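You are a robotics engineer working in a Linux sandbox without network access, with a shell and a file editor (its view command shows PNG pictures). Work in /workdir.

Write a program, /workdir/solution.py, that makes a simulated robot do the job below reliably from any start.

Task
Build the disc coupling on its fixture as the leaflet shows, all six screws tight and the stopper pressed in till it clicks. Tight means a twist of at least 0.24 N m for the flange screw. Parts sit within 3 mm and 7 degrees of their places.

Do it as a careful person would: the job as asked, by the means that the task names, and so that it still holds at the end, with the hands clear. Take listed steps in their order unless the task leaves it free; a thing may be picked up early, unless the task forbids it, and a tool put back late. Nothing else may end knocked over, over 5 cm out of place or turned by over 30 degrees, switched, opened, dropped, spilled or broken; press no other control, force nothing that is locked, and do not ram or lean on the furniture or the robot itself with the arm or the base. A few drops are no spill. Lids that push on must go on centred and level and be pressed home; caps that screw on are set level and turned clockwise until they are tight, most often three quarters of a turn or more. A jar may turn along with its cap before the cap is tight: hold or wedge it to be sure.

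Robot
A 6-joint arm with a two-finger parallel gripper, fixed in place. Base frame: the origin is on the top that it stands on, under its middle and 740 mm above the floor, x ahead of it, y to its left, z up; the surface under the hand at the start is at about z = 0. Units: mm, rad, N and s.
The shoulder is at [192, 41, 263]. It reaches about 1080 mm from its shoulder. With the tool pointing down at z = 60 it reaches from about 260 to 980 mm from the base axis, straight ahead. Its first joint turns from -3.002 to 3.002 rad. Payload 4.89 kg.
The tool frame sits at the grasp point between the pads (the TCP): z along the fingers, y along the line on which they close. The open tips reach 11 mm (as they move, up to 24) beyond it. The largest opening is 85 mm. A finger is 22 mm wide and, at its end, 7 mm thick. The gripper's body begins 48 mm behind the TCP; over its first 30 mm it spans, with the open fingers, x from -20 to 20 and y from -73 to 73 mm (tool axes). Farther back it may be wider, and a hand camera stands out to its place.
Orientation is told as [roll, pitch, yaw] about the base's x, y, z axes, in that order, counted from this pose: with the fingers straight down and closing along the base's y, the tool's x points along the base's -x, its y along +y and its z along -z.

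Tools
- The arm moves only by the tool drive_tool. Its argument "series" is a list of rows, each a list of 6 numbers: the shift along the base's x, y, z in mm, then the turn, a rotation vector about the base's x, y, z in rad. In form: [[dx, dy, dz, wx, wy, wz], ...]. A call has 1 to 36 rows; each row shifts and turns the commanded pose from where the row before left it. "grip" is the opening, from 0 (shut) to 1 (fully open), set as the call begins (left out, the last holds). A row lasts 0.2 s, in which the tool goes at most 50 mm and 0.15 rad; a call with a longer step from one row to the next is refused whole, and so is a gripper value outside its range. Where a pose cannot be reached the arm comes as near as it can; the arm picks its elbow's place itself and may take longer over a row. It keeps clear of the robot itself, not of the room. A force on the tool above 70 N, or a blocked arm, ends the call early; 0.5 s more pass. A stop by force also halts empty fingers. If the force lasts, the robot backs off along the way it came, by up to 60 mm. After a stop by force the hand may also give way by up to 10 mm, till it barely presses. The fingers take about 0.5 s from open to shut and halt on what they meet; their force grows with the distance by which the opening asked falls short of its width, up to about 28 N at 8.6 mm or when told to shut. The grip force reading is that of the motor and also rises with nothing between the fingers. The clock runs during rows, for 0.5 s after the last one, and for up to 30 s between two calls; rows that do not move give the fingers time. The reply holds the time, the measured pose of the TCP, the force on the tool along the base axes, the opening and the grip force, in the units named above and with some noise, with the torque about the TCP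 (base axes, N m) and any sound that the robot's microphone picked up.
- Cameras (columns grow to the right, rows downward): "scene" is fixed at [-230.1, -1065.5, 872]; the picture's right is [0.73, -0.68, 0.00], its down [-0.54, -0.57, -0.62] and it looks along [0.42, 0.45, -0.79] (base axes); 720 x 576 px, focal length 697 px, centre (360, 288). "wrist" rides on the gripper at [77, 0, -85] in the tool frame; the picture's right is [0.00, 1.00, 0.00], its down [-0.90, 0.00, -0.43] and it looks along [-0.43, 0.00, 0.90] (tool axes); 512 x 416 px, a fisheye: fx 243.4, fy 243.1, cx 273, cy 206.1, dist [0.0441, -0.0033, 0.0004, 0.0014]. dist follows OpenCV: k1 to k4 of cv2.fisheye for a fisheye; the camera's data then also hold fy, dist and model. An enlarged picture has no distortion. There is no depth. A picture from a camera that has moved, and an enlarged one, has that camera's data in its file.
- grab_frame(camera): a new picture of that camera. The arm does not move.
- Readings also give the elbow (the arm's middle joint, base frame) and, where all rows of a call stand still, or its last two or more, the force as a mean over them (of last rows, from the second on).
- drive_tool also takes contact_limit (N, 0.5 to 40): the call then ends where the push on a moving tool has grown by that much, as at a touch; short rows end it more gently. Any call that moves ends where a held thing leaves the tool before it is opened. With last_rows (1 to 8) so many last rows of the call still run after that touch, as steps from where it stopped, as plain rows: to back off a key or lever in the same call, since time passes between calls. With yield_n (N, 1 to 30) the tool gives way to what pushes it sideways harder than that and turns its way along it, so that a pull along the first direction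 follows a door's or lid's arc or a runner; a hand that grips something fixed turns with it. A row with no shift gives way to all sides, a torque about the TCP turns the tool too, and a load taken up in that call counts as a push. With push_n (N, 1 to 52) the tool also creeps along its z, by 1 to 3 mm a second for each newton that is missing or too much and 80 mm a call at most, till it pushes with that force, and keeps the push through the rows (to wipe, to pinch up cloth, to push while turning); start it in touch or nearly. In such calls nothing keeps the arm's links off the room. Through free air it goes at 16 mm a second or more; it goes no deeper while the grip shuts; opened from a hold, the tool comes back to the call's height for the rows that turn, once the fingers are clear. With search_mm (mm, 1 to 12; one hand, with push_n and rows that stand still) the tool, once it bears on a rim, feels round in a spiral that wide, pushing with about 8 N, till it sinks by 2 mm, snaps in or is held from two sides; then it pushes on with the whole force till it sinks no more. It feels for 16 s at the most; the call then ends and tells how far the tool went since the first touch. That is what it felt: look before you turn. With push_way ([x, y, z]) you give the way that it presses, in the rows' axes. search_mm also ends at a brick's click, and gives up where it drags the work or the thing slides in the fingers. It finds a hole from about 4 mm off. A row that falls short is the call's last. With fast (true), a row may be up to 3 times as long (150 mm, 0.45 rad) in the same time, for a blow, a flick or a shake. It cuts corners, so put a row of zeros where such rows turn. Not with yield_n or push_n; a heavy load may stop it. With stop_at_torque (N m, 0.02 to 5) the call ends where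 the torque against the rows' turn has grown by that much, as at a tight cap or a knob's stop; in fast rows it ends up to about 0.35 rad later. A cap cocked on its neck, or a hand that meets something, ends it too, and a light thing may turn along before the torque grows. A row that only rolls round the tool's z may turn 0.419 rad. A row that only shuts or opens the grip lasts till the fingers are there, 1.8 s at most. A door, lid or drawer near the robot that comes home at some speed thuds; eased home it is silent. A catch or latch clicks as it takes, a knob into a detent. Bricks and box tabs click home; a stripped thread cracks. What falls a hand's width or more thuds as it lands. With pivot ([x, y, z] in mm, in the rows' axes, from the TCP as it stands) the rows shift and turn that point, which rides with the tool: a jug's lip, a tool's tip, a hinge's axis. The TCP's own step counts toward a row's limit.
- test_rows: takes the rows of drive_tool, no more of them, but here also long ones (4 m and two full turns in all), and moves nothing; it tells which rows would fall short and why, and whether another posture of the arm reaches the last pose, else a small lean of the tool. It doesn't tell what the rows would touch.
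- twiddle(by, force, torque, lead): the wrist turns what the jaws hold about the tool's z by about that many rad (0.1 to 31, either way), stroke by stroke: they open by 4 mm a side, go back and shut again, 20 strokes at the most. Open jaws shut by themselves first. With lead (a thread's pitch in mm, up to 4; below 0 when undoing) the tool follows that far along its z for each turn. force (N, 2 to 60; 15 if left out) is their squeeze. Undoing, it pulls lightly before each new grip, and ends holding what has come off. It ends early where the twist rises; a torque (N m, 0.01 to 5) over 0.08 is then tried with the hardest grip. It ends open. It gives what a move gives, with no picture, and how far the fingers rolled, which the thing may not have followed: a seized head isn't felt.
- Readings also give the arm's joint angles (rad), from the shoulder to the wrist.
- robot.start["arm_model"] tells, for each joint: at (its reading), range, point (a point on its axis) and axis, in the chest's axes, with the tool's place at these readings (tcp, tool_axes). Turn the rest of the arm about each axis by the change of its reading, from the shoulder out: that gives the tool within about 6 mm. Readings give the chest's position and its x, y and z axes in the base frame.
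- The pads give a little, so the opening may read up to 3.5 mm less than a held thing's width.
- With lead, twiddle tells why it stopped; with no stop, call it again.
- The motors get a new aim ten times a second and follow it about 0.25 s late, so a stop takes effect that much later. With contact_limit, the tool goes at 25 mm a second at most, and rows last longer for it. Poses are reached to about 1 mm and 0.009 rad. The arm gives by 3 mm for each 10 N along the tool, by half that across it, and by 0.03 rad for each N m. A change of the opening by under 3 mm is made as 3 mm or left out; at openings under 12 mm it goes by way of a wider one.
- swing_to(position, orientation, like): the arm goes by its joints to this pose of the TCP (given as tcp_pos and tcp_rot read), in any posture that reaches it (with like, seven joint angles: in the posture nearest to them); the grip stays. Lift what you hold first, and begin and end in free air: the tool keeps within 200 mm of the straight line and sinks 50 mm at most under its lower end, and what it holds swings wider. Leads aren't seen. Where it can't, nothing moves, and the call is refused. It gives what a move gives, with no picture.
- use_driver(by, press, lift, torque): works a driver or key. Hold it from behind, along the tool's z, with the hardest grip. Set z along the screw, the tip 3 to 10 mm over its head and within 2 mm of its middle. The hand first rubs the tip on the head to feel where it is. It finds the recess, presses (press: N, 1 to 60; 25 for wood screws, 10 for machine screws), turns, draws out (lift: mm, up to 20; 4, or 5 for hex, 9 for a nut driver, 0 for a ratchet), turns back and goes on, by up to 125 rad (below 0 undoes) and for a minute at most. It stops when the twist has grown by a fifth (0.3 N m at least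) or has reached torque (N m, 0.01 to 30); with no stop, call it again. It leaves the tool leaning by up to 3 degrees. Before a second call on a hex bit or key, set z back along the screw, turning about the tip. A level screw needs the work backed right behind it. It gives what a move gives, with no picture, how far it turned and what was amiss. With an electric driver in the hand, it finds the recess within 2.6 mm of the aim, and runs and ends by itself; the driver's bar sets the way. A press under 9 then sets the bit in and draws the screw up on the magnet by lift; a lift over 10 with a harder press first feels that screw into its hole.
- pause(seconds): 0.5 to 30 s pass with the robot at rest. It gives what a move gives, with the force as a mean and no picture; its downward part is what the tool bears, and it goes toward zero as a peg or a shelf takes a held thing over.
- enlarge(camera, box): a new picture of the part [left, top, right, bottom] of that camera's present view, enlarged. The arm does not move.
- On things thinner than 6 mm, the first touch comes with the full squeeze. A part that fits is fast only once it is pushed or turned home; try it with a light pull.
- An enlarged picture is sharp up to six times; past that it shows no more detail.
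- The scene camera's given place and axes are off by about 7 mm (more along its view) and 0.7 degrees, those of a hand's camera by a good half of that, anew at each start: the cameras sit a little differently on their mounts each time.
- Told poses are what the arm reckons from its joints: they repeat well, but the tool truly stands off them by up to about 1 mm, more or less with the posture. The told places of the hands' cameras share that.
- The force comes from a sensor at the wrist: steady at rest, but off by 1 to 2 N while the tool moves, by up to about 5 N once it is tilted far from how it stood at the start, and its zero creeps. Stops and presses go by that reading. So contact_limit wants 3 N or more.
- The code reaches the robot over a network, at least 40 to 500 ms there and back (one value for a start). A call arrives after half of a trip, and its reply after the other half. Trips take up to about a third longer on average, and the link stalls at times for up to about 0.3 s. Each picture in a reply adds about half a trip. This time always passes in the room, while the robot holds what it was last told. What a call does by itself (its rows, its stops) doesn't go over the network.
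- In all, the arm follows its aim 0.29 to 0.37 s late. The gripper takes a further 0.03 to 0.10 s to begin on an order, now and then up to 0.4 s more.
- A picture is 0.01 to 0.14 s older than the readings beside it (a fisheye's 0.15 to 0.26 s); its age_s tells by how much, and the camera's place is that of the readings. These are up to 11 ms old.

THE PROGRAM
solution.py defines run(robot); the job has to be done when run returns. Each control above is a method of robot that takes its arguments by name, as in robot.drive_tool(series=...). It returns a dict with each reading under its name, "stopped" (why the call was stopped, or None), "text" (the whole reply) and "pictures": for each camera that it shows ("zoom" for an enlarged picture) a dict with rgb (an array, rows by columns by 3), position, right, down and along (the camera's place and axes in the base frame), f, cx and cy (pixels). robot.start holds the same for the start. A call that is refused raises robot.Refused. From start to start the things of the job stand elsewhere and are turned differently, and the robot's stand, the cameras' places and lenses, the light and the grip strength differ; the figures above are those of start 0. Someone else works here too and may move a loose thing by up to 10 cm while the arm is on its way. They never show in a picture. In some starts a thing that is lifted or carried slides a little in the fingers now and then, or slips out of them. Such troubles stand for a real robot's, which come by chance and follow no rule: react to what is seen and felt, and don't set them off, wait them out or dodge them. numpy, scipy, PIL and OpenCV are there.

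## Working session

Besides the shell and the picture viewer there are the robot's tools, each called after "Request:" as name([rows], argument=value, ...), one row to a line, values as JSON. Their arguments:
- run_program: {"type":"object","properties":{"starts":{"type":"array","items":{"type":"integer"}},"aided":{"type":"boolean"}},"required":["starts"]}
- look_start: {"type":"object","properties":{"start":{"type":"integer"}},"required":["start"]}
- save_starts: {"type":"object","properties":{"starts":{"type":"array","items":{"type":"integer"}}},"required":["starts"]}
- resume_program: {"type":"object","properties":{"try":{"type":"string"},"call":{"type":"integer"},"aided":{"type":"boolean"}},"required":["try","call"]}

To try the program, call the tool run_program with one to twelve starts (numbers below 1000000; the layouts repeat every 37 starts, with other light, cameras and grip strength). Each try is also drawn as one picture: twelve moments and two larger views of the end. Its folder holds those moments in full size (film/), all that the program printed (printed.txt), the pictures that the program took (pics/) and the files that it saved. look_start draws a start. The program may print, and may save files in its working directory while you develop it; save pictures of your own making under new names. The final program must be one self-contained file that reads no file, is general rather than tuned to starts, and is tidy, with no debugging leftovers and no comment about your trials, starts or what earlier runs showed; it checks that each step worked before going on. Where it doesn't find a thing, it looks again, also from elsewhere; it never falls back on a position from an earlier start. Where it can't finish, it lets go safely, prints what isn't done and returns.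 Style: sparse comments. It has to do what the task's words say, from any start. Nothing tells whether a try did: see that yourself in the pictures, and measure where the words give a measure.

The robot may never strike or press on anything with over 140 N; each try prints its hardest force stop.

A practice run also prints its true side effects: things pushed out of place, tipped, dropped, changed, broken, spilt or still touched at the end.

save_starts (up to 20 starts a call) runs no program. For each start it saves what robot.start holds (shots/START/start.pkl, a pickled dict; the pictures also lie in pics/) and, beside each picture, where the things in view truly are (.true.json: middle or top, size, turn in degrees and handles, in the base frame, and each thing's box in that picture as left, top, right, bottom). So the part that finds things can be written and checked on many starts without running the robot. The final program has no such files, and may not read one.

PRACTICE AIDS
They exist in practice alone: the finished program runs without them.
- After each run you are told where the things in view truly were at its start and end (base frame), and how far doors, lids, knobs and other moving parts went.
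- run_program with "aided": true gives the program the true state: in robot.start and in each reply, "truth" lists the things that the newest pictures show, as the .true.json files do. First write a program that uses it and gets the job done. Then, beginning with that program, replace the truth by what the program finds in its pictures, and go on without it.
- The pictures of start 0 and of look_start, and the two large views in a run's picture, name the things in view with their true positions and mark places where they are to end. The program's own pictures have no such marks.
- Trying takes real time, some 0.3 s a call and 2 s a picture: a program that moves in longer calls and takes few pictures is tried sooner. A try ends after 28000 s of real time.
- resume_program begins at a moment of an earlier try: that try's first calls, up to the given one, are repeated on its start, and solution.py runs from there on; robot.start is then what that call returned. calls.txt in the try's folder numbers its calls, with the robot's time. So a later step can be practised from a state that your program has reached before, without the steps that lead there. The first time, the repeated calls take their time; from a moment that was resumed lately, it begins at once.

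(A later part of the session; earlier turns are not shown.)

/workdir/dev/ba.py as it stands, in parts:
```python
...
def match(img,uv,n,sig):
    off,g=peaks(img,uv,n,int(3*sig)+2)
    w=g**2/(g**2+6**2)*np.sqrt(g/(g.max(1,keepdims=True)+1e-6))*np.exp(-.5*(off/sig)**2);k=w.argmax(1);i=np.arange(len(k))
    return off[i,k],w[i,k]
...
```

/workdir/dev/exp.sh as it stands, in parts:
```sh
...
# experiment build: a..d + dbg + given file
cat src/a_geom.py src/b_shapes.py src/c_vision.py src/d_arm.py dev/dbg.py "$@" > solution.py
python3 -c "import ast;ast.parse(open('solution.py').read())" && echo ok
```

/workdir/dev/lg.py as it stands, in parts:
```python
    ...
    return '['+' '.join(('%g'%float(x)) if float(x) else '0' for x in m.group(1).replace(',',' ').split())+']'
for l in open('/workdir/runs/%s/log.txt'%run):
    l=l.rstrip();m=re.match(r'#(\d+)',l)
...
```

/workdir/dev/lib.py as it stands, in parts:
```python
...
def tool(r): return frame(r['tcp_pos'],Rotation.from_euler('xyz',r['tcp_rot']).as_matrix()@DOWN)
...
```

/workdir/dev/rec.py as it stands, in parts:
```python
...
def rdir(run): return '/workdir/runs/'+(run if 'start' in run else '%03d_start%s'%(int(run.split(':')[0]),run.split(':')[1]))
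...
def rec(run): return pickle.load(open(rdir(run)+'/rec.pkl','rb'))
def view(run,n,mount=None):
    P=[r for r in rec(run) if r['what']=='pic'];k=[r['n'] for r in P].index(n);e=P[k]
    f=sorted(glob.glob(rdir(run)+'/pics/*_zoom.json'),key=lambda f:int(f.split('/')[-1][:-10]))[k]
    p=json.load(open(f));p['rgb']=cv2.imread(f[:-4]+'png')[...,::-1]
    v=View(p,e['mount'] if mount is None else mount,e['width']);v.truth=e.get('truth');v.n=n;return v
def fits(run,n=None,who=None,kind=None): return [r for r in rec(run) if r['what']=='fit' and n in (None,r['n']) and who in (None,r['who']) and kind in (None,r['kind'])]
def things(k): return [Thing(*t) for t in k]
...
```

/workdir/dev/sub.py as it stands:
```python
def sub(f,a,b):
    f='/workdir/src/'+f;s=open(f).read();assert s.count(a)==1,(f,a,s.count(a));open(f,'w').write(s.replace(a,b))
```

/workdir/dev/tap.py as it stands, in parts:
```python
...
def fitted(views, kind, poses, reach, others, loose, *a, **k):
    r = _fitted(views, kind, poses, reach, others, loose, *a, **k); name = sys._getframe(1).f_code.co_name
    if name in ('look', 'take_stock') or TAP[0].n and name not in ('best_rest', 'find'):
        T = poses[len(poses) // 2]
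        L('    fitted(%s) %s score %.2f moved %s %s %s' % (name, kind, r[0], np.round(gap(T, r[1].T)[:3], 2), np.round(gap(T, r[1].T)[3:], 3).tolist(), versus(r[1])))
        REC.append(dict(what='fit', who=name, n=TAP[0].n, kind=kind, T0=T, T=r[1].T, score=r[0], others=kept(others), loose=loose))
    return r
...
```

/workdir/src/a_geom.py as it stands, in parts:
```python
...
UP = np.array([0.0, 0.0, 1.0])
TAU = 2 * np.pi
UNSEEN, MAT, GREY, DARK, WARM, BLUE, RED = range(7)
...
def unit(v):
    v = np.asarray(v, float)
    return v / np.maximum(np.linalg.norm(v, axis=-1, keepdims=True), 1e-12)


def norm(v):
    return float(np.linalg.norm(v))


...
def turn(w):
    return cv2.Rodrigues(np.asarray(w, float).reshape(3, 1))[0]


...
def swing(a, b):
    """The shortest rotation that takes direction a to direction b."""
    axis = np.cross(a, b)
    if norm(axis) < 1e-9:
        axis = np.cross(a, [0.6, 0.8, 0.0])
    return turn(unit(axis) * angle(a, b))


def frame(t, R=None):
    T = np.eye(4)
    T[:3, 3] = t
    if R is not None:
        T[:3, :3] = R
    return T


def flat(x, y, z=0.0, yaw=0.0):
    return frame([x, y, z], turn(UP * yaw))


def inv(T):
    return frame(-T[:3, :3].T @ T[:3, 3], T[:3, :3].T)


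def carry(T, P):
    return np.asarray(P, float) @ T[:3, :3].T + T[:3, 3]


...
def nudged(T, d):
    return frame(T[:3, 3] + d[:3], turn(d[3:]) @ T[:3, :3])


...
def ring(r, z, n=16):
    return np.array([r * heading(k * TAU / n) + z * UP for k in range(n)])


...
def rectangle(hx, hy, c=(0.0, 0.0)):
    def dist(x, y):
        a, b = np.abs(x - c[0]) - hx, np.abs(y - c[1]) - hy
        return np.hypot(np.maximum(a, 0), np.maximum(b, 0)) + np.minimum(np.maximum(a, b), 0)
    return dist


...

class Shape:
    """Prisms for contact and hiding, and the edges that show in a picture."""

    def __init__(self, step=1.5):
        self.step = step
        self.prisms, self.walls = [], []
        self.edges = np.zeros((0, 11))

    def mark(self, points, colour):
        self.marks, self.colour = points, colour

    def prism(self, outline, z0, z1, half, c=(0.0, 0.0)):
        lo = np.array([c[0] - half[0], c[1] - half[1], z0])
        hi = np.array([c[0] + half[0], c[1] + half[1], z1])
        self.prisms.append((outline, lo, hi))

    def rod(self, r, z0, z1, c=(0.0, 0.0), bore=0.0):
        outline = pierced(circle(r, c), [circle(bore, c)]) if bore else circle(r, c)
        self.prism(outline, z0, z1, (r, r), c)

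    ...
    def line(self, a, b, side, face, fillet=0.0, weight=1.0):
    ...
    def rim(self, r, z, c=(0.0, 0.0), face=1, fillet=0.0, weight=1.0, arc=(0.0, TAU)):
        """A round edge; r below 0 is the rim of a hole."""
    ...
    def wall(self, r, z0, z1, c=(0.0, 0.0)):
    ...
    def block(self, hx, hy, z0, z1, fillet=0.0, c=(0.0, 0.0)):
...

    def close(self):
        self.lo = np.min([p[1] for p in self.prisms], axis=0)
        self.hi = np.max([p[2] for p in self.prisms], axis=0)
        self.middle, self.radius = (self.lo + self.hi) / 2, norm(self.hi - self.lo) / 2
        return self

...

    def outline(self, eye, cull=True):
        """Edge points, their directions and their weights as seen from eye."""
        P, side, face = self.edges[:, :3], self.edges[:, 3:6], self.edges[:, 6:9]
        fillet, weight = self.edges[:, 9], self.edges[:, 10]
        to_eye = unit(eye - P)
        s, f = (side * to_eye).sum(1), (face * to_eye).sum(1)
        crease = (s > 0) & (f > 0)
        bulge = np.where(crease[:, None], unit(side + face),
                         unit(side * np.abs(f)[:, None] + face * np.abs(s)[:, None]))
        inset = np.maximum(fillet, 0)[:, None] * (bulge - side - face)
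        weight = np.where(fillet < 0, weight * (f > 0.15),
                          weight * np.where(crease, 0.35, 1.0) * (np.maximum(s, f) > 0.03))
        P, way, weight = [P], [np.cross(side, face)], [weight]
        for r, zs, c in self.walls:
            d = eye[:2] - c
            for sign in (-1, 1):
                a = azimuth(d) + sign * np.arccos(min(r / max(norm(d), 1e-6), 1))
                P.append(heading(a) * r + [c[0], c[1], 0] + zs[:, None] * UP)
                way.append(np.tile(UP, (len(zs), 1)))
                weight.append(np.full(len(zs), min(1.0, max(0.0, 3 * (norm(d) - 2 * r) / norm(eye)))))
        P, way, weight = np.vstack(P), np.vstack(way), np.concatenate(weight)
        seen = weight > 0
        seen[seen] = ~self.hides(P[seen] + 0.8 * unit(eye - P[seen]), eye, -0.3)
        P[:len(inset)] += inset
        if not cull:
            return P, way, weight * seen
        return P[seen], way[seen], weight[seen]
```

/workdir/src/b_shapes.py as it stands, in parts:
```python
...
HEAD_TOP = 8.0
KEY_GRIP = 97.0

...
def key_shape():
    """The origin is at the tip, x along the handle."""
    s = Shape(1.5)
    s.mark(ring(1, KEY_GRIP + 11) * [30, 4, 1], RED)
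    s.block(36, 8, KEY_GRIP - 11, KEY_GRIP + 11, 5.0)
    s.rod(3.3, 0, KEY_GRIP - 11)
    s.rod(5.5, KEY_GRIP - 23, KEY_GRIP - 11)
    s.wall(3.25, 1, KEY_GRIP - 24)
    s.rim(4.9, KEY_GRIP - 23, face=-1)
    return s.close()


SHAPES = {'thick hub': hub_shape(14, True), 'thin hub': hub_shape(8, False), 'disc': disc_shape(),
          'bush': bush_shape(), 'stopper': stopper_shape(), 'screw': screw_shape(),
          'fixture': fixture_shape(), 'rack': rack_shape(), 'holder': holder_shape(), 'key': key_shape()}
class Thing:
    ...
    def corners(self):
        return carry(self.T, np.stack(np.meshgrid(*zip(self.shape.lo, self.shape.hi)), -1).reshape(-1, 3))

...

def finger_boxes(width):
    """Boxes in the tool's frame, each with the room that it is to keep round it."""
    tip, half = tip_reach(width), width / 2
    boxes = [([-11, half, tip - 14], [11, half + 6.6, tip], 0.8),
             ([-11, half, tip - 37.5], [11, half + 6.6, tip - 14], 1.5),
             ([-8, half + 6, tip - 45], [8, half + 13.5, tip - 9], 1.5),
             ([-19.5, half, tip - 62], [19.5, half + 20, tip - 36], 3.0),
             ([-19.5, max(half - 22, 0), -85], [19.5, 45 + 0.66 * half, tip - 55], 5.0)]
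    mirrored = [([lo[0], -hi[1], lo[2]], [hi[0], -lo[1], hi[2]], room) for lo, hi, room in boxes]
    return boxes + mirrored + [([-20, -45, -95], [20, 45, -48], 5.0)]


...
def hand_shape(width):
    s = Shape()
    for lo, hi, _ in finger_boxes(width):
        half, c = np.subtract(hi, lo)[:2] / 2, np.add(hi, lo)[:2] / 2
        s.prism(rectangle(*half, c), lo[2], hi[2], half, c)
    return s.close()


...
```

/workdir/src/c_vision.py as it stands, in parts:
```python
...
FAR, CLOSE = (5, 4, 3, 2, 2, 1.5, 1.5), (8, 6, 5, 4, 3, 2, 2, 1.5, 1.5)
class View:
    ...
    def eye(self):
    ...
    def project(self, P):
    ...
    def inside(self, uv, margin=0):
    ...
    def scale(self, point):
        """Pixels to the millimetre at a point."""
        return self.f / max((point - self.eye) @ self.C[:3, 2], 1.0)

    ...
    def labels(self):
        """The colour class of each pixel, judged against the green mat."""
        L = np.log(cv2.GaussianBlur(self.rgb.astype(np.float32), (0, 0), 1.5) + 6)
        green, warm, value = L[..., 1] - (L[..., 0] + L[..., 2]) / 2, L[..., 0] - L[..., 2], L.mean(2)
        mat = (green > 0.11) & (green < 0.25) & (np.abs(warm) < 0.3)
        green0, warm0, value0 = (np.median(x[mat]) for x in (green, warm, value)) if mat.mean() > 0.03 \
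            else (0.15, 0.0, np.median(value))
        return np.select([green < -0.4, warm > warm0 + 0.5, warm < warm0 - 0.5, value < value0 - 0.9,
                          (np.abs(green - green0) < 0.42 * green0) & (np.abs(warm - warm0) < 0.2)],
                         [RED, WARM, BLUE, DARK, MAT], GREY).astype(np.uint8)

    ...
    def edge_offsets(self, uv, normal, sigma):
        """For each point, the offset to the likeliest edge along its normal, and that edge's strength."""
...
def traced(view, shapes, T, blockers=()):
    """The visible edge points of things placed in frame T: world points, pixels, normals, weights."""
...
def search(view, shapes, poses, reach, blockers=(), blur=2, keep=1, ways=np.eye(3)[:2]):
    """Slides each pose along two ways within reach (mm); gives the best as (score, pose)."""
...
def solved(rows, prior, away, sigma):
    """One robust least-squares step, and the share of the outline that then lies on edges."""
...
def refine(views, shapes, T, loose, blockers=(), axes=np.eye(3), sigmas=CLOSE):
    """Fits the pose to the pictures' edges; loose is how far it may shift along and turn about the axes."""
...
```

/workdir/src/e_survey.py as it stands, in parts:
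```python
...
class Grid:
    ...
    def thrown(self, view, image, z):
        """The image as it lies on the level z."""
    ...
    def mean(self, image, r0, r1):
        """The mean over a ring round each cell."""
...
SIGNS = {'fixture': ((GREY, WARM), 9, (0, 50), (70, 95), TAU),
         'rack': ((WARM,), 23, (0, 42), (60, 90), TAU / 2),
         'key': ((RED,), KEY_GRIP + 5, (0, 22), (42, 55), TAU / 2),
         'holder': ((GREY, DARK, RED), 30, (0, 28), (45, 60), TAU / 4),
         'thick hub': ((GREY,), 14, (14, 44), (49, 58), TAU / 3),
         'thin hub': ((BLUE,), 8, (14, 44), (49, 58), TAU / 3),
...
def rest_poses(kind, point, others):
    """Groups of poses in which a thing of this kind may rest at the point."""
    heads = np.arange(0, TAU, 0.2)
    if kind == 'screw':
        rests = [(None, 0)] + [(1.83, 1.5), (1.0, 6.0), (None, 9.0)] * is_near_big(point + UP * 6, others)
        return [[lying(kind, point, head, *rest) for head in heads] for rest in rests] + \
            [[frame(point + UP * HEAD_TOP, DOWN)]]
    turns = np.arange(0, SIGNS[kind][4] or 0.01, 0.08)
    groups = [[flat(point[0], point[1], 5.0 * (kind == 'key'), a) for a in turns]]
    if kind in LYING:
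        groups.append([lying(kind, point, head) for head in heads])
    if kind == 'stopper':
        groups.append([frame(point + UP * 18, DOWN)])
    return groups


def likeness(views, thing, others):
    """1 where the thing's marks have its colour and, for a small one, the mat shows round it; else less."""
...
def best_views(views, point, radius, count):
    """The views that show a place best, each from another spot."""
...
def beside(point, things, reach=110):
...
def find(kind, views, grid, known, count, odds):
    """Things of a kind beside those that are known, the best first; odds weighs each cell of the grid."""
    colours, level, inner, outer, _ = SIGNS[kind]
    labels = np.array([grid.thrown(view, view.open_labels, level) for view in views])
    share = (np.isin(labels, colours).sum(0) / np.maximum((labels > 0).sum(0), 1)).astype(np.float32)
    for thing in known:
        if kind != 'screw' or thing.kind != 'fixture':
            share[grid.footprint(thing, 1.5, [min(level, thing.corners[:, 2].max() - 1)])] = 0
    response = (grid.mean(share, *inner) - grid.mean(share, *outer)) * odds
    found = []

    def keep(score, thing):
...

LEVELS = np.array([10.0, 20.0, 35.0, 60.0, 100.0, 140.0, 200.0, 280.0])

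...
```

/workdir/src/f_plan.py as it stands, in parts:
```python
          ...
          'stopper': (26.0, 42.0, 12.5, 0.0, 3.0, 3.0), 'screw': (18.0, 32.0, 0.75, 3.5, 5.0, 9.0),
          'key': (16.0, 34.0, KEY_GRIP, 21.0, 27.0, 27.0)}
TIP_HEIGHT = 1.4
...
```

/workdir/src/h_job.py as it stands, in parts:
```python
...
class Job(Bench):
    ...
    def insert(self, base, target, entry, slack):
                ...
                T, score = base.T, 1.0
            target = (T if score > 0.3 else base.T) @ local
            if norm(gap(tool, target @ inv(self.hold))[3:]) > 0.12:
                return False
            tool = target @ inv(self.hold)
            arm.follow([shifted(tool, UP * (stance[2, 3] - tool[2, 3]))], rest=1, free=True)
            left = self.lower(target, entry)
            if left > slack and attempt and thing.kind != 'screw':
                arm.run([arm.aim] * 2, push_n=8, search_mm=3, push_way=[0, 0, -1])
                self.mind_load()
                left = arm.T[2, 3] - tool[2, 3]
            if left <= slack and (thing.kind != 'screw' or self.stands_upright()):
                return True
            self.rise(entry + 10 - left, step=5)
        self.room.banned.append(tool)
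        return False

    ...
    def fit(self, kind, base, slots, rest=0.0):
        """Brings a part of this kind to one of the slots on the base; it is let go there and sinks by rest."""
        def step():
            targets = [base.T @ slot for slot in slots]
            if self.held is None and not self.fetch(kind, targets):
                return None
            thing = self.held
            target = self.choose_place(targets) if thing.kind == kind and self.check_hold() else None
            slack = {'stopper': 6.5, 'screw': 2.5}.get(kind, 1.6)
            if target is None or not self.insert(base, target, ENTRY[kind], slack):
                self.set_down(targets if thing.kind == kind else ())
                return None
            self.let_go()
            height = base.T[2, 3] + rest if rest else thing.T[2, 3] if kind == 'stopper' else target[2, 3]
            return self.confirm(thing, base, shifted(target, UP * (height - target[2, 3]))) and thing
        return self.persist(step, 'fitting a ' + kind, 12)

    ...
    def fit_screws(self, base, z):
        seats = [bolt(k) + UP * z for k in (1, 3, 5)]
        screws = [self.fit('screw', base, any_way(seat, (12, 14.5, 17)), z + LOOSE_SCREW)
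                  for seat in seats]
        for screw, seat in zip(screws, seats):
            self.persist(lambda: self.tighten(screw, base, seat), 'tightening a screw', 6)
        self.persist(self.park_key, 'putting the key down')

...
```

View /workdir/v/o.png

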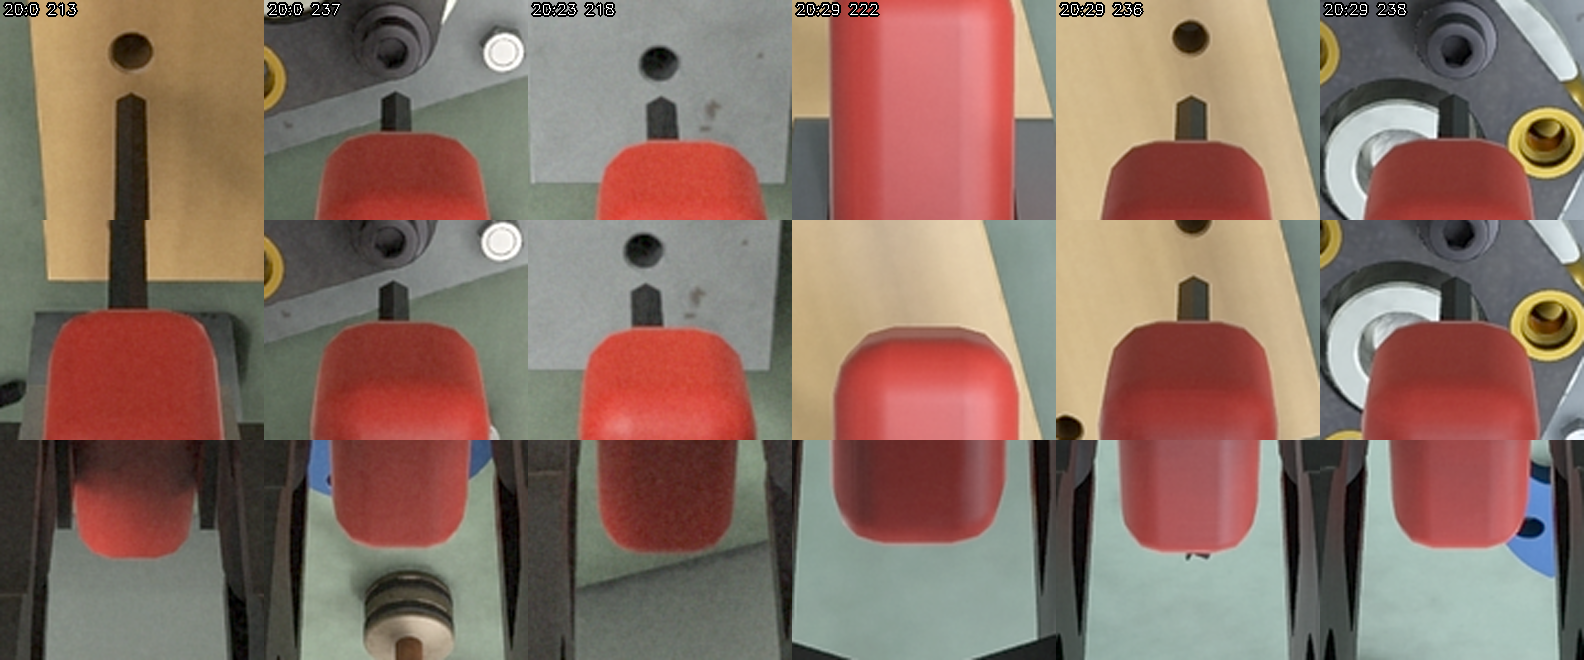

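```bash
cd /workdir/dev; python3 - <<'E'
from sub import sub
sub('a_geom.py',"""        self.prisms, self.walls = [], []
""","""        self.prisms, self.walls, self.cushions = [], [], []
""")
sub('a_geom.py',"""    def close(self):""","""    def cushion(self, half, r, z):
        \"\"\"A box round the z axis with all its edges rounded.\"\"\"
        for k in range(3):
            h = np.array(half) - 0.45 * r * (np.arange(3) != k)
            self.prism(rectangle(*h[:2]), z - h[2], z + h[2], h[:2])
        self.cushions.append((box_corners(r - np.array(half), np.array(half) - r) + UP * z, r))

    def close(self):""")
sub('a_geom.py',"""    def outline(self, eye, cull=True):""","""    def outline(self, eye):""")
sub('a_geom.py',"""        if not cull:
            return P, way, weight * seen
        return P[seen], way[seen], weight[seen]""","""        found = [(P[seen], way[seen], weight[seen])] + [silhouette(*c, eye, self.step) for c in self.cushions]
        return [np.concatenate(part) for part in zip(*found)]""")
sub('a_geom.py',"""class Shape:""","""def box_corners(lo, hi):
    return np.stack(np.meshgrid(*zip(lo, hi)), -1).reshape(-1, 3)


def silhouette(centres, r, eye, step):
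    \"\"\"The outline of the hull of some balls: points, their directions and their weights.\"\"\"
    along = unit(centres.mean(0) - eye)
    out = ring(1, 0, 48) @ swing(UP, along).T
    a, b = out @ (centres - eye).T, (centres - eye) @ along
    spread = np.arctan2(a, b) + np.arcsin(np.minimum(r / np.hypot(a, b), 1))
    widest = spread.max(1, keepdims=True)
    P = centres[spread.argmax(1)] + r * (out * np.cos(widest) - along * np.sin(widest))
    sides = np.roll(P, -1, 0) - P
    ends = np.cumsum(np.linalg.norm(sides, axis=1))
    s = np.arange(step / 2, ends[-1], step)
    k = np.searchsorted(ends, s)
    return (P + sides)[k] - unit(sides[k]) * (ends[k] - s)[:, None], unit(sides[k]), np.ones(len(s))


class Shape:""")
sub('b_shapes.py',"""        return carry(self.T, np.stack(np.meshgrid(*zip(self.shape.lo, self.shape.hi)), -1).reshape(-1, 3))""","""        return carry(self.T, box_corners(self.shape.lo, self.shape.hi))""")
sub('b_shapes.py',"""    s.block(36, 8, KEY_GRIP - 11, KEY_GRIP + 11, 5.0)
    s.rod(3.3, 0, KEY_GRIP - 11)
    s.rod(5.5, KEY_GRIP - 23, KEY_GRIP - 11)
    s.wall(3.25, 1, KEY_GRIP - 24)
    s.rim(4.9, KEY_GRIP - 23, face=-1)
    return s.close()""","""    s.cushion((36, 8, 11), 5.0, KEY_GRIP)
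    s.rod(3.0, 0, KEY_GRIP - 11)
    s.rod(5.5, KEY_GRIP - 23, KEY_GRIP - 11)
    s.wall(3.0, 1, KEY_GRIP - 24)
    s.rim(4.9, KEY_GRIP - 23, face=-1)
    corners = ring(3.46, 0, 6)
    for a, b in zip(corners, np.roll(corners, 1, 0)):
        s.line(a, b, unit(a + b), -UP, weight=3.0)
    return s.close()""")
sub('b_shapes.py',"""    s = Shape()
    for lo, hi, _ in finger_boxes(width):
""","""    s = Shape()
    for lo, hi, _ in finger_boxes(width, 0):
""")
sub('b_shapes.py','''def finger_boxes(width):
    """Boxes in the tool's frame, each with the room that it is to keep round it."""''','''def finger_boxes(width, knuckle=22):
    """Boxes in the tool's frame, each with the room that it is to keep round it."""''')
sub('b_shapes.py',"max(half - 22, 0), -85]","max(half - knuckle, 0), -85]")
E
grep -n "cull\|outline(" ../src/*.py | head; cat > /tmp/q.py <<'E'
from rec import *
from scipy.optimize import least_squares
import rec as R_
EV=[('20:0',[206],[211,213,220],209),('20:0',[228,230],[235,237],233),('20:23',[213],[218,220],216),('20:29',[215],[220,222],218),('20:29',[229,231],[236,238],234),('20:0',[378,380],[385,387],383),('20:23',[367,369],[374,376],372),('20:23',[488,635],[640,642],638),('20:23',[453,455],[460,462],458)]
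def ks(hx,hy,hz,r,zc,R=3.0):
    s=Shape(1.5);s.cushion((hx,hy,hz),r,zc);s.rod(3,0,zc-11);s.wall(R,1,zc-24);c=ring(R*1.153,0,6)
    for a,b in zip(c,np.roll(c,1,0)): s.line(a,b,unit(a+b),-UP,weight=3.)
    return s.close()
D=[]
for run,looks,hands,g in EV:
    G=tool([r for r in rec(run) if r['what']=='move' and r['n']==g][0]['reply']);f=fits(run,looks[-1])[0]
    D.append((run,[(view(run,n),things(f['others'])) for n in looks[-1:]],[view(run,n) for n in hands],G,f['T']))
p=np.array([36,8,11,5,97,3.0]);X=[np.zeros(9) for _ in D]
def poses(d,x):
    T=nudged(d[4],x[:6]);H=nudged(inv(d[3])@T,np.array([0,x[6],0,x[7],0,x[8]]))
    return [(v,T,o) for v,o in d[1]]+[(v,v.tool@H,()) for v in d[2]]
for it,sig in enumerate((5,3,2,1.5,1.5,1.5)):
    rows=[];S=ks(*p);n=6+9*len(D)
    for i,d in enumerate(D):
        for j,(v,T,o) in enumerate(poses(d,X[i])):
            P,uv,nr,w=traced(v,[Thing('k',np.eye(4),S)],T,o);off,st=v.edge_offsets(uv,nr,sig);J=np.zeros((len(P),n));Pl=carry(inv(T),P)
            for k in range(9):
                e=np.zeros(9);e[k]=1e-3;J[:,6+9*i+k]=((v.project(carry(poses(d,X[i]+e)[j][1],Pl))-uv)*nr).sum(1)/1e-3
            hd=Pl[:,2]>80;q=Pl-[0,0,p[4]];inner=p[:3]-p[3];N=unit(q-np.clip(q,-inner,inner))
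            dd=[np.sign(q)*np.eye(3)[k]*(np.abs(N[:,k:k+1])>0.02)*hd[:,None] for k in range(3)]+[(N-np.sign(N)*(np.abs(N)>0.02))*hd[:,None],UP*hd[:,None],Pl*[1,1,0]/3*~hd[:,None]]
            for k in range(6): J[:,k]=((v.project(carry(T,Pl+1e-2*dd[k]))-uv)*nr).sum(1)/1e-2
            rows.append((J,off,st,w))
    loose=np.r_[[3]*6,[3,3,.5,.02,.02,.1,1.5,.02,.03]*len(D)]
    dlt,sc=solved(rows,np.diag(2/loose**2),np.r_[p-[36,8,11,5,97,3],np.concatenate(X)],sig);p=p+dlt[:6];X=[x+e for x,e in zip(X,dlt[6:].reshape(-1,9))]
    print(p,sc,np.sqrt(np.median(np.concatenate([r[1] for r in rows])**2)))
for d,x in zip(D,X): H=inv(d[2][0].tool)@poses(d,x)[-2][1];print(d[0],x,'z',nudged(d[4],x[:6])[2,3].round(2),H[:3,3],H[:2,2])
E
PYTHONPATH=$PYTHONPATH:. python3 /tmp/q.py
```

```text
../src/a_geom.py:205:            a = outline(P[..., 0], P[..., 1])
../src/a_geom.py:223:                hidden[k] = (outline(Q[..., 0], Q[..., 1]) < grow).any(1)
../src/a_geom.py:226:    def outline(self, eye):
../src/c_vision.py:134:        P, way, weight = thing.shape.outline(carry(inv(pose), view.eye))
[36.     7.91  10.065  5.179 98.541  2.926] 0.9527867943864446 0.5308608412742615
[36.026  7.895  9.958  5.138 98.661  2.93 ] 0.9604259376312015 0.20635737478733063
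[36.057  7.892  9.914  5.153 98.676  2.931] 0.9673881627764969 0.20195110016144424
[36.074  7.894  9.908  5.174 98.656  2.93 ] 0.967802822500853 0.2031036736619953
[36.079  7.896  9.911  5.189 98.657  2.93 ] 0.9673465721564393 0.19885667173763796
[36.083  7.895  9.899  5.192 98.671  2.93 ] 0.9683117913358258 0.1956982717980688
20:0 [ 0.063  0.769 -0.076 -0.005 -0.001  0.    -0.042  0.002  0.007] z 5.16 [166.698  -3.064  80.757] [-0.322  0.001]
20:0 [ 0.1    0.457 -0.204 -0.006 -0.001  0.001  0.083  0.001 -0.   ] z 5.27 [ 0.921 -0.086 94.227] [ 0.004 -0.   ]
20:23 [ 0.022  0.049 -0.145 -0.006  0.002  0.001 -0.253  0.003 -0.003] z 5.01 [ 0.243 -0.114 94.985] [0.004 0.001]
20:29 [-0.641  0.033  0.381 -0.     0.007  0.    -0.131  0.001 -0.001] z 5.51 [-32.488  -0.212  91.173] [0.336 0.004]
20:29 [-0.242 -0.342  0.372 -0.008  0.011  0.     0.063 -0.     0.001] z 5.03 [ 0.049  0.121 93.87 ] [ 0.01  -0.002]
20:0 [-0.183 -0.418  0.004 -0.01  -0.002 -0.004 -0.185 -0.    -0.004] z 5.22 [ 0.206 -0.212 94.285] [0.007 0.001]
20:23 [ 0.389  0.767 -0.699  0.002 -0.009 -0.     0.219  0.001  0.004] z 5.27 [ 0.306  0.951 95.334] [ 0.005 -0.01 ]
20:23 [ 0.214 -1.697  0.728 -0.025  0.    -0.    -0.238  0.002 -0.001] z 4.74 [-1.047  0.603 93.769] [ 0.02  -0.007]
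20:23 [-0.051 -0.245  0.057 -0.01  -0.004 -0.002 -0.143 -0.002 -0.001] z 4.21 [ 0.813 -0.002 94.087] [0.002 0.   ]
```

```bash
cd /workdir/dev; python3 - <<'E'
from sub import sub
sub('b_shapes.py',"""    s.mark(ring(1, KEY_GRIP + 11) * [30, 4, 1], RED)
    s.cushion((36, 8, 11), 5.0, KEY_GRIP)
    s.rod(3.0, 0, KEY_GRIP - 11)
    s.rod(5.5, KEY_GRIP - 23, KEY_GRIP - 11)
    s.wall(3.0, 1, KEY_GRIP - 24)
    s.rim(4.9, KEY_GRIP - 23, face=-1)
    corners = ring(3.46, 0, 6)""","""    s.mark(np.vstack([ring(1, KEY_GRIP + 10) * [30, 3, 1], ring(1, KEY_GRIP) * [35, 8, 1]]), RED)
    s.cushion((36.05, 7.9, 9.9), 5.15, KEY_GRIP)
    s.rod(2.95, 0, KEY_GRIP - 9)
    s.rod(5.0, 74, KEY_GRIP - 9)
    s.wall(2.95, 1, 73)
    s.rim(4.9, 74, face=-1)
    corners = ring(3.4, 0, 6)""")
sub('b_shapes.py',"KEY_GRIP = 97.0","KEY_GRIP = 98.6")
sub('f_plan.py',"KEY_GRIP, 21.0, 27.0, 27.0)","KEY_GRIP, 22.5, 28.5, 28.5)")
E
ls ../runs/020_start23/film; python3 - <<'E'
import cv2,glob,numpy as np
ims=[]
for r in ('020_start23','020_start29'):
    im=cv2.imread('/workdir/runs/%s/film.png'%r);print(im.shape);h=im.shape[0];ims.append(im[int(h*0.55):])
cv2.imwrite('/workdir/v/o.png',cv2.resize(np.vstack(ims),None,fx=0.9,fy=0.9,interpolation=cv2.INTER_AREA))
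E
```

```text
00_0s.png
01_55s.png
02_96s.png
03_154s.png
04_248s.png
05_345s.png
06_534s.png
07_697s.png
08_861s.png
09_1121s.png
10_1315s.png
11_1556s.png
(1000, 1280, 3)
(1000, 1280, 3)
```

View /workdir/v/o.png

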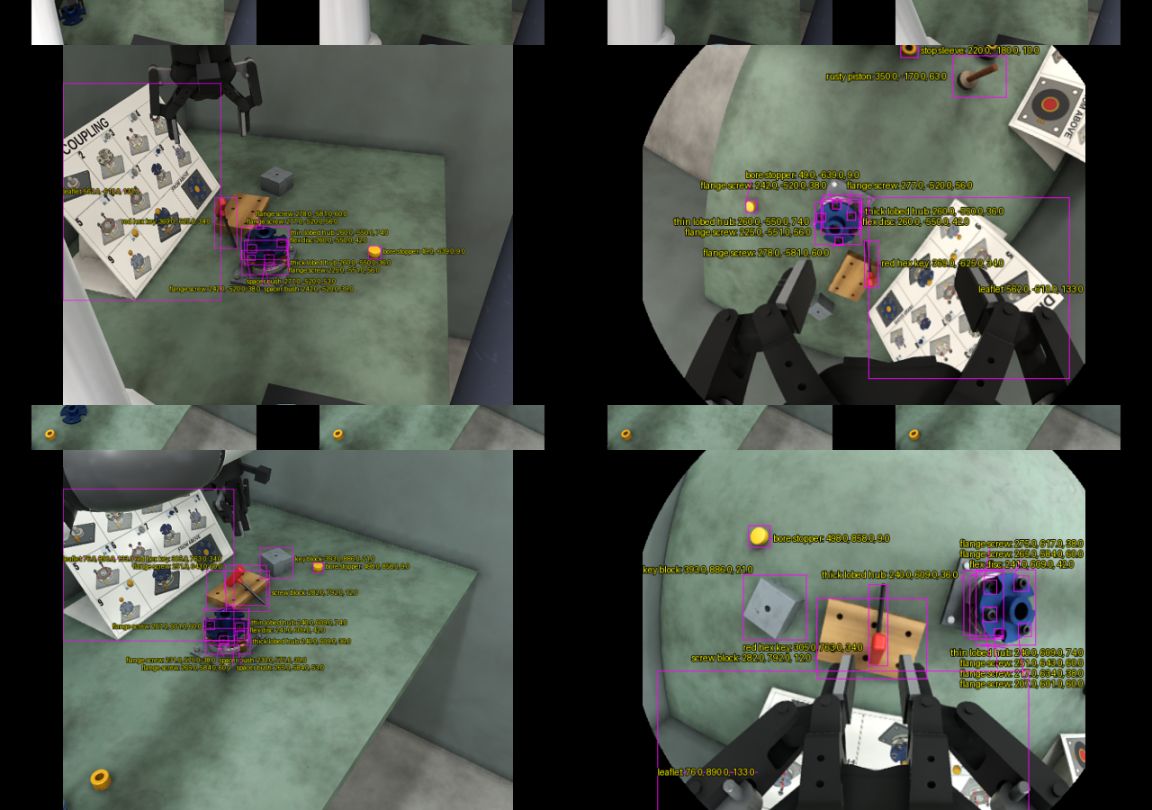

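```bash
cd /workdir/dev; cat > sm.py <<'E'
"""per-part summary"""
from rec import *
import re
for run in sys.argv[1:]:
    n=0;out=[];t=0
    for l in open(rdir(run)+'/log.txt'):
        m=re.match(r'#(\d+)(?: t(\d+))?',l)
        if m: n=int(m.group(1));t=int(m.group(2) or t)
        s=l.strip();sc=re.match(r'(refine|fitted)\((\w+)\) (.*) score (\S+)',s)
        if s.startswith('> persist'): out.append('\n#%d %s:'%(n,re.sub(r'[ \d]+$','',s[11:]).replace('fitting a ','').replace('tightening a screw','TIGHT')));quiet='tight' in s or 'key' in s or 'over' in s
        elif '!!' in s and (not out or s.split('!!')[1] not in out[-1]): out.append('!!#%d%s'%(n,s.split('!!')[1]))
        elif s.startswith(('> set_','> look_about','> shove')): out.append(s.split()[1].upper()+'#%d'%n)
        elif s.startswith('< persist') and quiet: out.append('t%d'%t)
        elif quiet: continue
        elif sc and sc.group(2)!='take_stock': out.append(sc.group(2)[0]+sc.group(4)[2:])
        elif s.startswith('< lower'): out.append('L'+s.split()[2][:-1])
        elif s.startswith(('< insert False','< stands_upright False','< check_hold False')): out.append(s[2:].split()[0].upper()+'-no#%d'%n)
        elif s.startswith('> take'): out.append(re.search(r'lean\d+',s).group(0))
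        elif 'search_mm' in s: out.append('SEARCH')
    print(run,' '.join(out))
E
python3 sm.py 20:23 20:29 | cut -c1-260; python3 lg.py 20:29 0 999 -g "slipped" | head -3
```

```text
20:23 
#0 looking over the table: t43 
#62 finding the key: t43 
#62 clearing the fixture: 
#62 thick hub: lean10 l02 !!#64 the thick hub is not where it was LOOK_ABOUT#64 lean10 l86 c85 c80 r96 L0.9 r84 r83 
#88 bush: lean0 l90 c75 c78 r72 L0.3 r77 r84 
#105 bush: lean0 l91 c76 c77 r83 L-0.3 r83 r77 
#122 bush: lean0 l73 c75 c78 r76 L-0.2 r87 r80 
#139 disc: lean0 l79 c86 c91 r85 L0.3 r78 r85 r80 
#157 screw: lean52 l80 c75 c69 c74 c74 c71 r86 L-0.3 r78 r85 r62 
#175 screw: lean39 l78 c85 c78 r87 L-0.2 r70 r84 r78 
#193 screw: lean27 l70 c73 c59 c68 c66 c64 r88 L-0.0 r55 r85 r76 
#211 TIGHT: t397 
#279 TIGHT: !!#330 the key sits askew in the hand t598 
#391 TIGHT: !!#435 the key sits askew in the hand t763 
#478 putting the key down: t778 
#488 bush: lean10 l86 c74 c79 r86 L1.3 r91 r75 
#505 bush: lean10 l83 c71 c79 r83 L0.5 r77 r83 
#522 bush: lean10 l79 c71 c82 r85 L0.8 r82 r77 
#539 thin hub: lean0 l86 c86 c84 r83 L0.5 r88 r86 r83 
#557 screw: lean27 l58 c63 c66 c64 c66 c63 c66 c66 c66 r87 L-0.2 r65 r63 r72 
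#575 screw: SET_ASIDE#575 lean0 l68 SET_DOWN#581 L0.1 lean39 l85 c85 c73 r83 L0.1 r78 r78 r69 
#604 screw: SET_ASIDE#604 lean9 l66 SET_DOWN#610 L0.0 lean39 l83 c85 c70 r85 L-0.1 r79 r79 r71 
#633 TIGHT: t1221 
#711 TIGHT: !!#781 the key sits askew in the hand !!#837 the key is not where it was LOOK_ABOUT#837 !!#893 the key is not in sight LOOK_ABOUT#893 !!#949 the key is not in sight !!#949 tightening a screw failed
20:29 
#0 looking over the table: t63 
#62 finding the key: t63 
#62 clearing the fixture: SET_ASIDE#62 lean45 l71 SET_DOWN#68 L-0.3 
#73 thick hub: lean0 l89 c92 c87 r98 L1.0 r86 r87 
#90 bush: lean0 l93 c84 c90 r93 L0.0 r92 r90 
#107 bush: lean0 l85 c89 c90 r88 L0.2 r89 r90 
#124 bush: lean0 l92 c90 c84 r91 L-0.2 r94 r88 
#141 disc: lean0 l92 c95 c96 r90 L0.3 r85 r90 r92 
#159 screw: lean52 l79 c79 c86 r94 L-0.1 r80 r94 r74 
#177 screw: lean52 l78 c76 c72 r96 L-0.2 r82 r94 r80 
#195 screw: lean52 l82 c77 c66 c68 c68 c67 r92 L0.1 r85 r90 r61 
#213 TIGHT: t543 
#298 TIGHT: t668 
#353 TIGHT: t778 
#401 putting the key down: t813 
#419 bush: lean10 l79 c92 c91 r90 L0.3 r88 r78 
#436 bush: lean10 l87 c92 c88 r89 L1.1 r95 r91 
#453 bush: lean10 l95 c83 c87 r88 L0.8 r86 r86 
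#470 thin hub: lean0 l97 c93 c89 r89 L0.6 r88 r92 r90 
#488 screw: lean58 l73 c76 c79 r97 L0.2 r82 r90 r57 
#506 screw: SET_ASIDE#506 lean0 l74 SET_DOWN#512 L-0.3 lean52 l77 c77 c73 r93 L-0.5 r78 r86 r73 
#535 screw: SET_ASIDE#535 lean13 l83 SET_DOWN#541 !!#542 the screw slipped from the fingers LOOK_ABOUT#542 SET_ASIDE#549 lean20 l81 SET_DOWN#555 L0.2 lean52 l77 c70 c64 c63 c63 c72 r94 L0.1 r77 r82 r75 
#578 TIGHT: !!#587 the key sits askew in the hand !!#725 the key is not where it was !!#725 tightening a screw failed
542 < set_down !! the screw slipped from the fingers
542 < set_aside !! the screw slipped from the fingers
542 < fetch !! the screw slipped from the fingers
```

```bash
cd /workdir/dev; for r in 20:23 20:29; do python3 lg.py $r 0 999 -g "wrench \[|> wrench" | sed -E 's/^#[0-9]+ t[0-9]+ wrench\[[0-9]\] \[[^]]*\] j6 //; s/^[0-9]+ > wrench/\nZ/; s/F\[[^]]*\] //' | tr '\n' ';' | sed 's/;;/\n/g'; echo; done; grep -h "wrench \[" ../runs/020_start*/log.txt | grep -o " g[0-9]* " | sort | uniq -c; python3 lg.py 20:29 536 542 | cut -c1-200; grep "^#542" ../runs/020_start29/log.txt | cut -c150-
```

```text
;Z -0.01;-0.24 Tz0.15 w15.6;-0.17 Tz0.22 w15.6;-0.13 Tz0.26 w15.6;-0.10 Tz0.3 w15.6
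Z -0.01;-0.27 Tz0.14 w15.6;-0.19 Tz0.2 w15.6;-0.14 Tz0.25 w15.6;-0.12 Tz0.28 w15.6;-0.09 Tz0.33 w15.6
Z -0.03;0.41 Tz0.12 w15.6;0.48 Tz0.22 w15.6;0.52 Tz0.23 w15.6;0.55 Tz0.24 w15.6;0.58 Tz0.26 w15.6;0.60 Tz0.29 w15.6
Z -0.03;-0.26 Tz0.08 w15.6;-0.17 Tz0.14 w15.6;-0.09 Tz0.22 w15.6;-0.06 Tz0.25 w15.6;-0.04 Tz0.25 w15.6;-0.02 Tz0.29 w15.6;
;Z 0.04;-0.81 Tz0.3 w15.6;-0.78 Tz0.31 w15.6;-0.75 Tz0.34 w15.6;-0.73 Tz0.36 w15.6
Z 0.01;0.58 Tz0.16 w15.6;0.66 Tz0.22 w15.6;0.71 Tz0.22 w15.6;0.77 Tz0.29 w15.6;0.79 Tz0.3 w15.6;0.81 Tz0.31 w15.6;0.83 Tz0.33 w15.6
Z 0.03;0.58 Tz0.19 w15.6;0.66 Tz0.28 w15.6;0.69 Tz0.3 w15.6;0.72 Tz0.32 w15.6;0.74 Tz0.37 w15.6;
      1  g27 
      9  g28 
     16  g29 
      3  g30 
     13  g31 
#536 t1088 go[15 grip=0.20] [211.3 844.2 65.2] j6 0.39 F[1 1 0.9] Tz0.04 w16.4
(look) screw 0.83 [0.25 0.41 -0.03] [0 0 -0.014] err[0.8 0.4 -0.5] tilt78
#538 t1090 take[3] [211.6 844.5 48.4] j6 0.40 F[1 0 1.2] Tz0.02 w16.4
#539 t1092 take[6 cl=5] [211.5 844.4 27.9] j6 0.40 F[1 1 1.5] Tz0.04 w16.4
#540 t1094 grip[3 grip=0.00] [211.6 844.4 28.1] j6 0.40 F[1 1 1.2] Tz0.05 w6.0
#541 t1096 rise[5] [211.5 844.5 73.3] j6 0.40 F[1 0 1.2] Tz0.03 w6.0
< take None hold [13 0 23.1] y170.6 z[1 0.002 0.014]
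> set_down
#542 t1098 go[20] [292.1 758.2 164.9] j6 0.69 F[1 0 1] Tz0.02 w0.0 STOP 8: the held thing left the tool
< set_down !! the screw slipped from the fingers
< set_aside !! the screw slipped from the fingers
< fetch !! the screw slipped from the fingers
> look_about [292.1 758.2 164.9]
in row 8: the held thing left the tool; the commanded pose is now the measured one
```

```bash
cd /workdir/dev; python3 - <<'E'
from sub import sub
sub('c_vision.py',"return np.select([green < -0.4, warm","return np.select([(green < -0.25) & (warm > 0.3), warm")
sub('c_vision.py',"return self.f / max((point - self.eye) @ self.C[:3, 2], 1.0)","return self.f / np.maximum((point - self.eye) @ self.C[:3, 2], 1.0)")
sub('e_survey.py',"""         'key': ((RED,), KEY_GRIP + 5, (0, 22), (42, 55), TAU / 2),
""","")
sub('e_survey.py',"flat(point[0], point[1], 5.0 * (kind == 'key'), a)","flat(point[0], point[1], 0, a)")
sub('e_survey.py','''LEVELS = np.array(''','''def red_patch(view, point):
    """The red pixels near a point."""
    red = cv2.morphologyEx((view.labels == RED).astype(np.uint8), cv2.MORPH_OPEN, np.ones((3, 3), np.uint8))
    uv = np.argwhere(red)[:, ::-1]
    return uv[np.linalg.norm(uv - view.project(point), axis=1) < 85 * view.scale(point)]


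def key_misfit(view, patch, R, tips):
    """For many poses of the key: how ill the handle fills the red patch, and the shaft is other than dark."""
    (balls, r), ways = SHAPES['key'].cushions[0], ring(1, 0, 16)[:, :2].T
    P = balls @ R.transpose(0, 2, 1) + tips[:, None]
    scale = view.scale(P)[..., None]
    off = ((view.project(P) @ ways + r * scale).max(1) - patch @ ways[:, :0].sum(1) - (patch @ ways).max(0)) / scale.mean(1)
    uv = view.project(tips[:, None] + R[:, None, :, 2] * np.arange(4, 80, 8)[:, None])
    u, v = np.clip(uv.round().astype(int), 0, view.size - 1).T
    pale = ~np.isin(view.labels[v, u].T, (DARK, RED)) & view.inside(uv)
    return np.log1p(np.abs(off)).mean(1) + 0.8 * pale.mean(1)


def key_fit(views, T, along, spread, others, axes=np.eye(3)):
    """The key's pose as (score, thing), sought within a spread of shifts and turns about a place on its axis."""
    patches = [(view, red_patch(view, carry(T, UP * KEY_GRIP))) for view in views]
    patches = [(view, patch) for view, patch in patches if len(patch) > 150]
    chance, spread, d = np.random.default_rng(0), np.array(spread), np.zeros((1, 6))
    pivot = T @ frame(UP * along)
    for share in (1, 1, 0.5, 0.25, 0.12, 0.06, 0.03):
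        d = np.vstack([d, chance.choice(d, 3000) * (share < 1) + chance.normal(size=(3000, 6)) * spread * share])
        R = Rotation.from_rotvec(d[:, 3:] @ axes.T).as_matrix() @ T[:3, :3]
        tips = pivot[:3, 3] + d[:, :3] @ axes.T - R[:, :, 2] * along
        cost = sum(key_misfit(*seen, R, tips) for seen in patches) + 0.1 * np.maximum(-tips[:, 2], 0)
        d = d[np.argsort(cost + 0.004 * ((d / spread) ** 2).sum(1))[:30]]
    shapes, fits = [Thing('key', frame(-UP * along))], []
    for start in (pivot, nudged(pivot, (d[0].reshape(2, 3) @ axes.T).ravel())):
        T, score = refine(views, shapes, start, np.minimum(spread, [3, 3, 3, 0.1, 0.1, 0.1]), others, axes, FAR)
        key = Thing('key', T @ shapes[0].T)
        fits.append((score * likeness(views, key, others), key))
    return fits[fits[1][0] > fits[0][0] + 0.02]


def find_key(views, grid, known, odds):
    """The key in any pose, where most pictures agree on something red."""
    signs = [np.select([view.open_labels == RED, view.open_labels > 0], [1, -1]).astype(np.float32) for view in views]
    levels = np.arange(12, 110, 15.0)
    votes = np.array([grid.mean(sum(grid.thrown(*seen, z) for seen in zip(views, signs)), 0, 6) * odds for z in levels])
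    k, *at = np.unravel_index(votes.argmax(), votes.shape)
    point = grid.points[tuple(at)] + UP * levels[k]
    chosen = best_views(views, point, 60, 3)
    if votes.max() < 0.3 or not chosen:
        return []
    view, others = chosen[0], beside(point, known)
    ray = view.C[:3, :3] @ np.r_[red_patch(view, point).mean(0) - view.centre, view.f]
    point = view.eye + ray * (point - view.eye)[2] / ray[2]
    fits = [key_fit(chosen, frame(point - UP * KEY_GRIP), KEY_GRIP, [3, 3, 30, 1, 1, 1], others, swing(UP, -ray))]
    for a in np.arange(4) * TAU / 4:
        T = fits[0][1].T @ frame(UP * KEY_GRIP, turn([a, 0, 0])) @ frame(-UP * KEY_GRIP)
        fits.append(key_fit(chosen, T, KEY_GRIP, [2, 2, 6, 0.15, 0.15, 0.15], others))
    return [fit for fit in [max(fits, key=lambda fit: fit[0])] if fit[0] > 0.4]


LEVELS = np.array(''')
sub('e_survey.py'," - patch @ ways[:, :0].sum(1) - (patch @ ways).max(0))"," - (patch @ ways).max(0))")
sub('e_survey.py','''    colours, level, inner, outer, _ = SIGNS[kind]
    labels''','''    if kind == 'key':
        return find_key(views, grid, known, odds)
    colours, level, inner, outer, _ = SIGNS[kind]
    labels''')
E
cat > t20.py <<'E'
from rec import *
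run=sys.argv[1];hold=None;out=[]
for r in rec(run):
    if r['what']=='pic':
        f=fits(run,r['n'],'check_hold','key')
        if not f: 
            if fits(run,r['n'],'look','key'): hold=None
            continue
        v=view(run,r['n']);t=time.time()
        if hold is None: hold=inv(v.tool)@f[0]['T0'];out.append('\nnew')
        s,k=key_fit([v],v.tool@hold,KEY_GRIP,[6,.3,6,.01,.2,.02],things(f[0]['others']),v.tool[:3,:3]);hold=inv(v.tool)@k.T
        out.append('%d:%.0f(%.1f %.1f %.1f|%.0f)'%(r['n'],s*100,*hold[:3,3],hold[0,2]*1000))
print(run,' '.join(out),'%.2f s'%(time.time()-t))
E
export OMP_NUM_THREADS=1; python3 t20.py 20:0 > /tmp/a.txt & python3 t20.py 20:29 > /tmp/b.txt; wait; python3 t20.py 20:23; cat /tmp/a.txt /tmp/b.txt
```

```text
20:23 
new 218:95(0.5 -0.1 94.3|2) 220:93(0.2 -0.1 94.9|3) 239:93(-0.5 -0.2 95.0|7) 252:93(-0.9 -0.0 94.9|13) 265:93(-0.9 -0.0 94.8|14) 281:89(-0.6 -0.0 94.7|11) 312:91(-1.0 -0.0 96.9|14) 321:91(-1.1 -0.1 96.9|16) 330:92(-1.1 -0.0 96.9|16) 331:88(-1.1 -0.0 96.9|16) 333:92(-1.1 0.0 96.8|19) 340:91(-1.2 0.1 96.8|20) 
new 355:93(11.8 1.0 96.3|-110) 357:90(11.7 0.8 96.3|-107) 358:92(11.8 0.7 96.2|-108) 360:90(9.2 0.2 103.4|-81) 
new 374:92(0.1 1.0 95.5|9) 376:90(0.6 0.8 95.2|3) 393:91(0.1 0.2 95.5|6) 409:91(0.1 -0.1 95.4|6) 422:91(-1.4 -0.2 95.3|22) 435:90(-1.6 -0.2 95.3|24) 436:90(-1.5 -0.1 95.3|23) 438:92(-1.7 -0.1 95.6|27) 445:91(-1.7 -0.1 95.5|27) 
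new 460:93(1.0 -0.0 93.7|2) 462:90(1.1 0.0 93.4|-1) 479:82(0.8 0.0 93.9|4) 481:95(1.2 -0.0 93.1|-0) 
new 640:94(-0.9 0.6 93.4|20) 642:93(-1.3 0.5 94.1|20) 656:92(-1.0 -0.1 94.0|17) 669:93(-1.1 -0.1 94.0|18) 682:93(-1.2 -0.1 94.1|19) 695:93(-1.7 -0.1 94.1|24) 713:91(-1.8 -0.1 94.1|25) 724:93(0.1 -0.4 91.8|17) 737:93(-0.6 -0.4 91.3|25) 750:88(-5.6 -0.2 99.5|67) 781:90(-2.9 -0.2 98.9|42) 782:92(-2.9 -0.4 98.8|41) 784:90(-2.6 -0.1 98.5|42) 791:93(-2.7 -0.0 98.7|42) 799:91(-3.9 -0.1 103.4|46) 801:89(-6.4 -0.0 103.8|74) 803:86(-4.3 -0.0 103.6|49) 810:90(-4.2 0.0 103.6|48) 818:90(1.5 0.0 103.4|-13) 826:82(12.7 0.2 102.2|-134) 828:88(13.0 0.2 102.0|-137) 830:88(13.0 0.2 102.1|-137) 0.15 s
20:0 
new 211:94(33.5 -0.3 90.7|-330) 213:92(33.4 -0.3 90.8|-329) 220:94(33.4 -0.2 90.8|-329) 
new 235:96(0.9 -0.1 94.2|5) 237:95(0.8 -0.1 94.3|4) 255:91(-1.4 -0.1 99.3|28) 256:94(-1.4 -0.1 99.3|28) 258:95(-1.4 -0.1 99.2|29) 265:95(-1.4 -0.1 99.2|28) 
new 280:95(12.9 0.7 95.4|-118) 282:95(13.1 0.5 95.3|-121) 295:95(15.6 -0.4 93.7|-140) 308:94(-1.3 -1.2 93.2|15) 321:93(-1.5 -0.2 93.2|18) 334:94(-2.0 -0.2 93.1|23) 351:90(-1.5 0.0 92.8|21) 360:93(-1.6 -0.1 92.5|23) 361:93(-1.6 -0.2 92.5|23) 363:95(-2.0 -0.1 93.0|24) 370:95(-1.9 -0.1 92.9|23) 
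new 385:95(0.2 -0.2 94.2|6) 387:86(0.3 -0.2 93.7|7) 400:88(0.4 -0.1 93.6|6) 413:90(0.3 -0.2 93.7|8) 426:92(-0.7 -0.2 99.9|17) 427:92(-0.7 -0.2 99.9|17) 429:93(-1.1 -0.1 100.4|19) 436:92(-1.1 -0.1 100.4|19) 0.15 s
20:29 
new 220:95(-32.6 -0.1 91.0|338) 222:94(-33.7 -0.2 90.8|348) 
new 236:96(0.0 0.1 93.8|11) 238:96(0.3 0.1 93.4|12) 258:96(0.2 -0.1 93.3|12) 271:96(-0.0 -0.2 93.3|15) 284:96(-0.5 -0.6 93.5|16) 300:96(-0.4 0.1 93.6|15) 323:96(-0.4 -0.2 93.6|15) 336:96(-0.5 -0.6 93.5|16) 355:96(-1.0 -0.4 93.4|21) 374:96(-1.0 -0.1 93.4|21) 386:96(-0.6 -0.9 93.3|16) 402:91(-0.4 -0.5 93.2|16) 404:96(-0.2 -0.4 92.8|15) 411:96(-0.2 -0.2 92.9|15) 
new 585:95(-4.7 1.1 94.7|97) 587:95(-0.3 1.0 93.5|60) 588:95(0.3 1.0 93.4|55) 590:95(-2.4 0.9 94.4|77) 597:95(-3.0 0.7 94.5|82) 605:95(-2.6 0.6 94.4|77) 613:95(-2.1 0.5 94.4|72) 620:95(-1.7 0.4 94.4|68) 622:95(-2.9 0.2 94.5|78) 629:95(-2.9 0.1 94.5|79) 637:95(-2.5 -0.1 94.5|74) 645:95(-1.9 -0.2 94.5|68) 652:95(-0.7 -0.3 94.3|56) 654:95(-0.7 -0.2 94.4|55) 661:95(-0.7 -0.1 94.4|56) 669:94(0.1 -0.0 94.3|47) 677:96(1.2 -0.0 94.3|35) 684:96(2.2 -0.0 94.2|25) 686:96(2.2 0.0 94.1|25) 693:96(2.2 -0.0 94.0|24) 701:96(3.9 0.1 94.0|6) 709:96(5.6 0.1 93.7|-12) 716:97(7.9 0.2 93.4|-37) 718:97(7.8 0.1 93.4|-36) 0.13 s
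```

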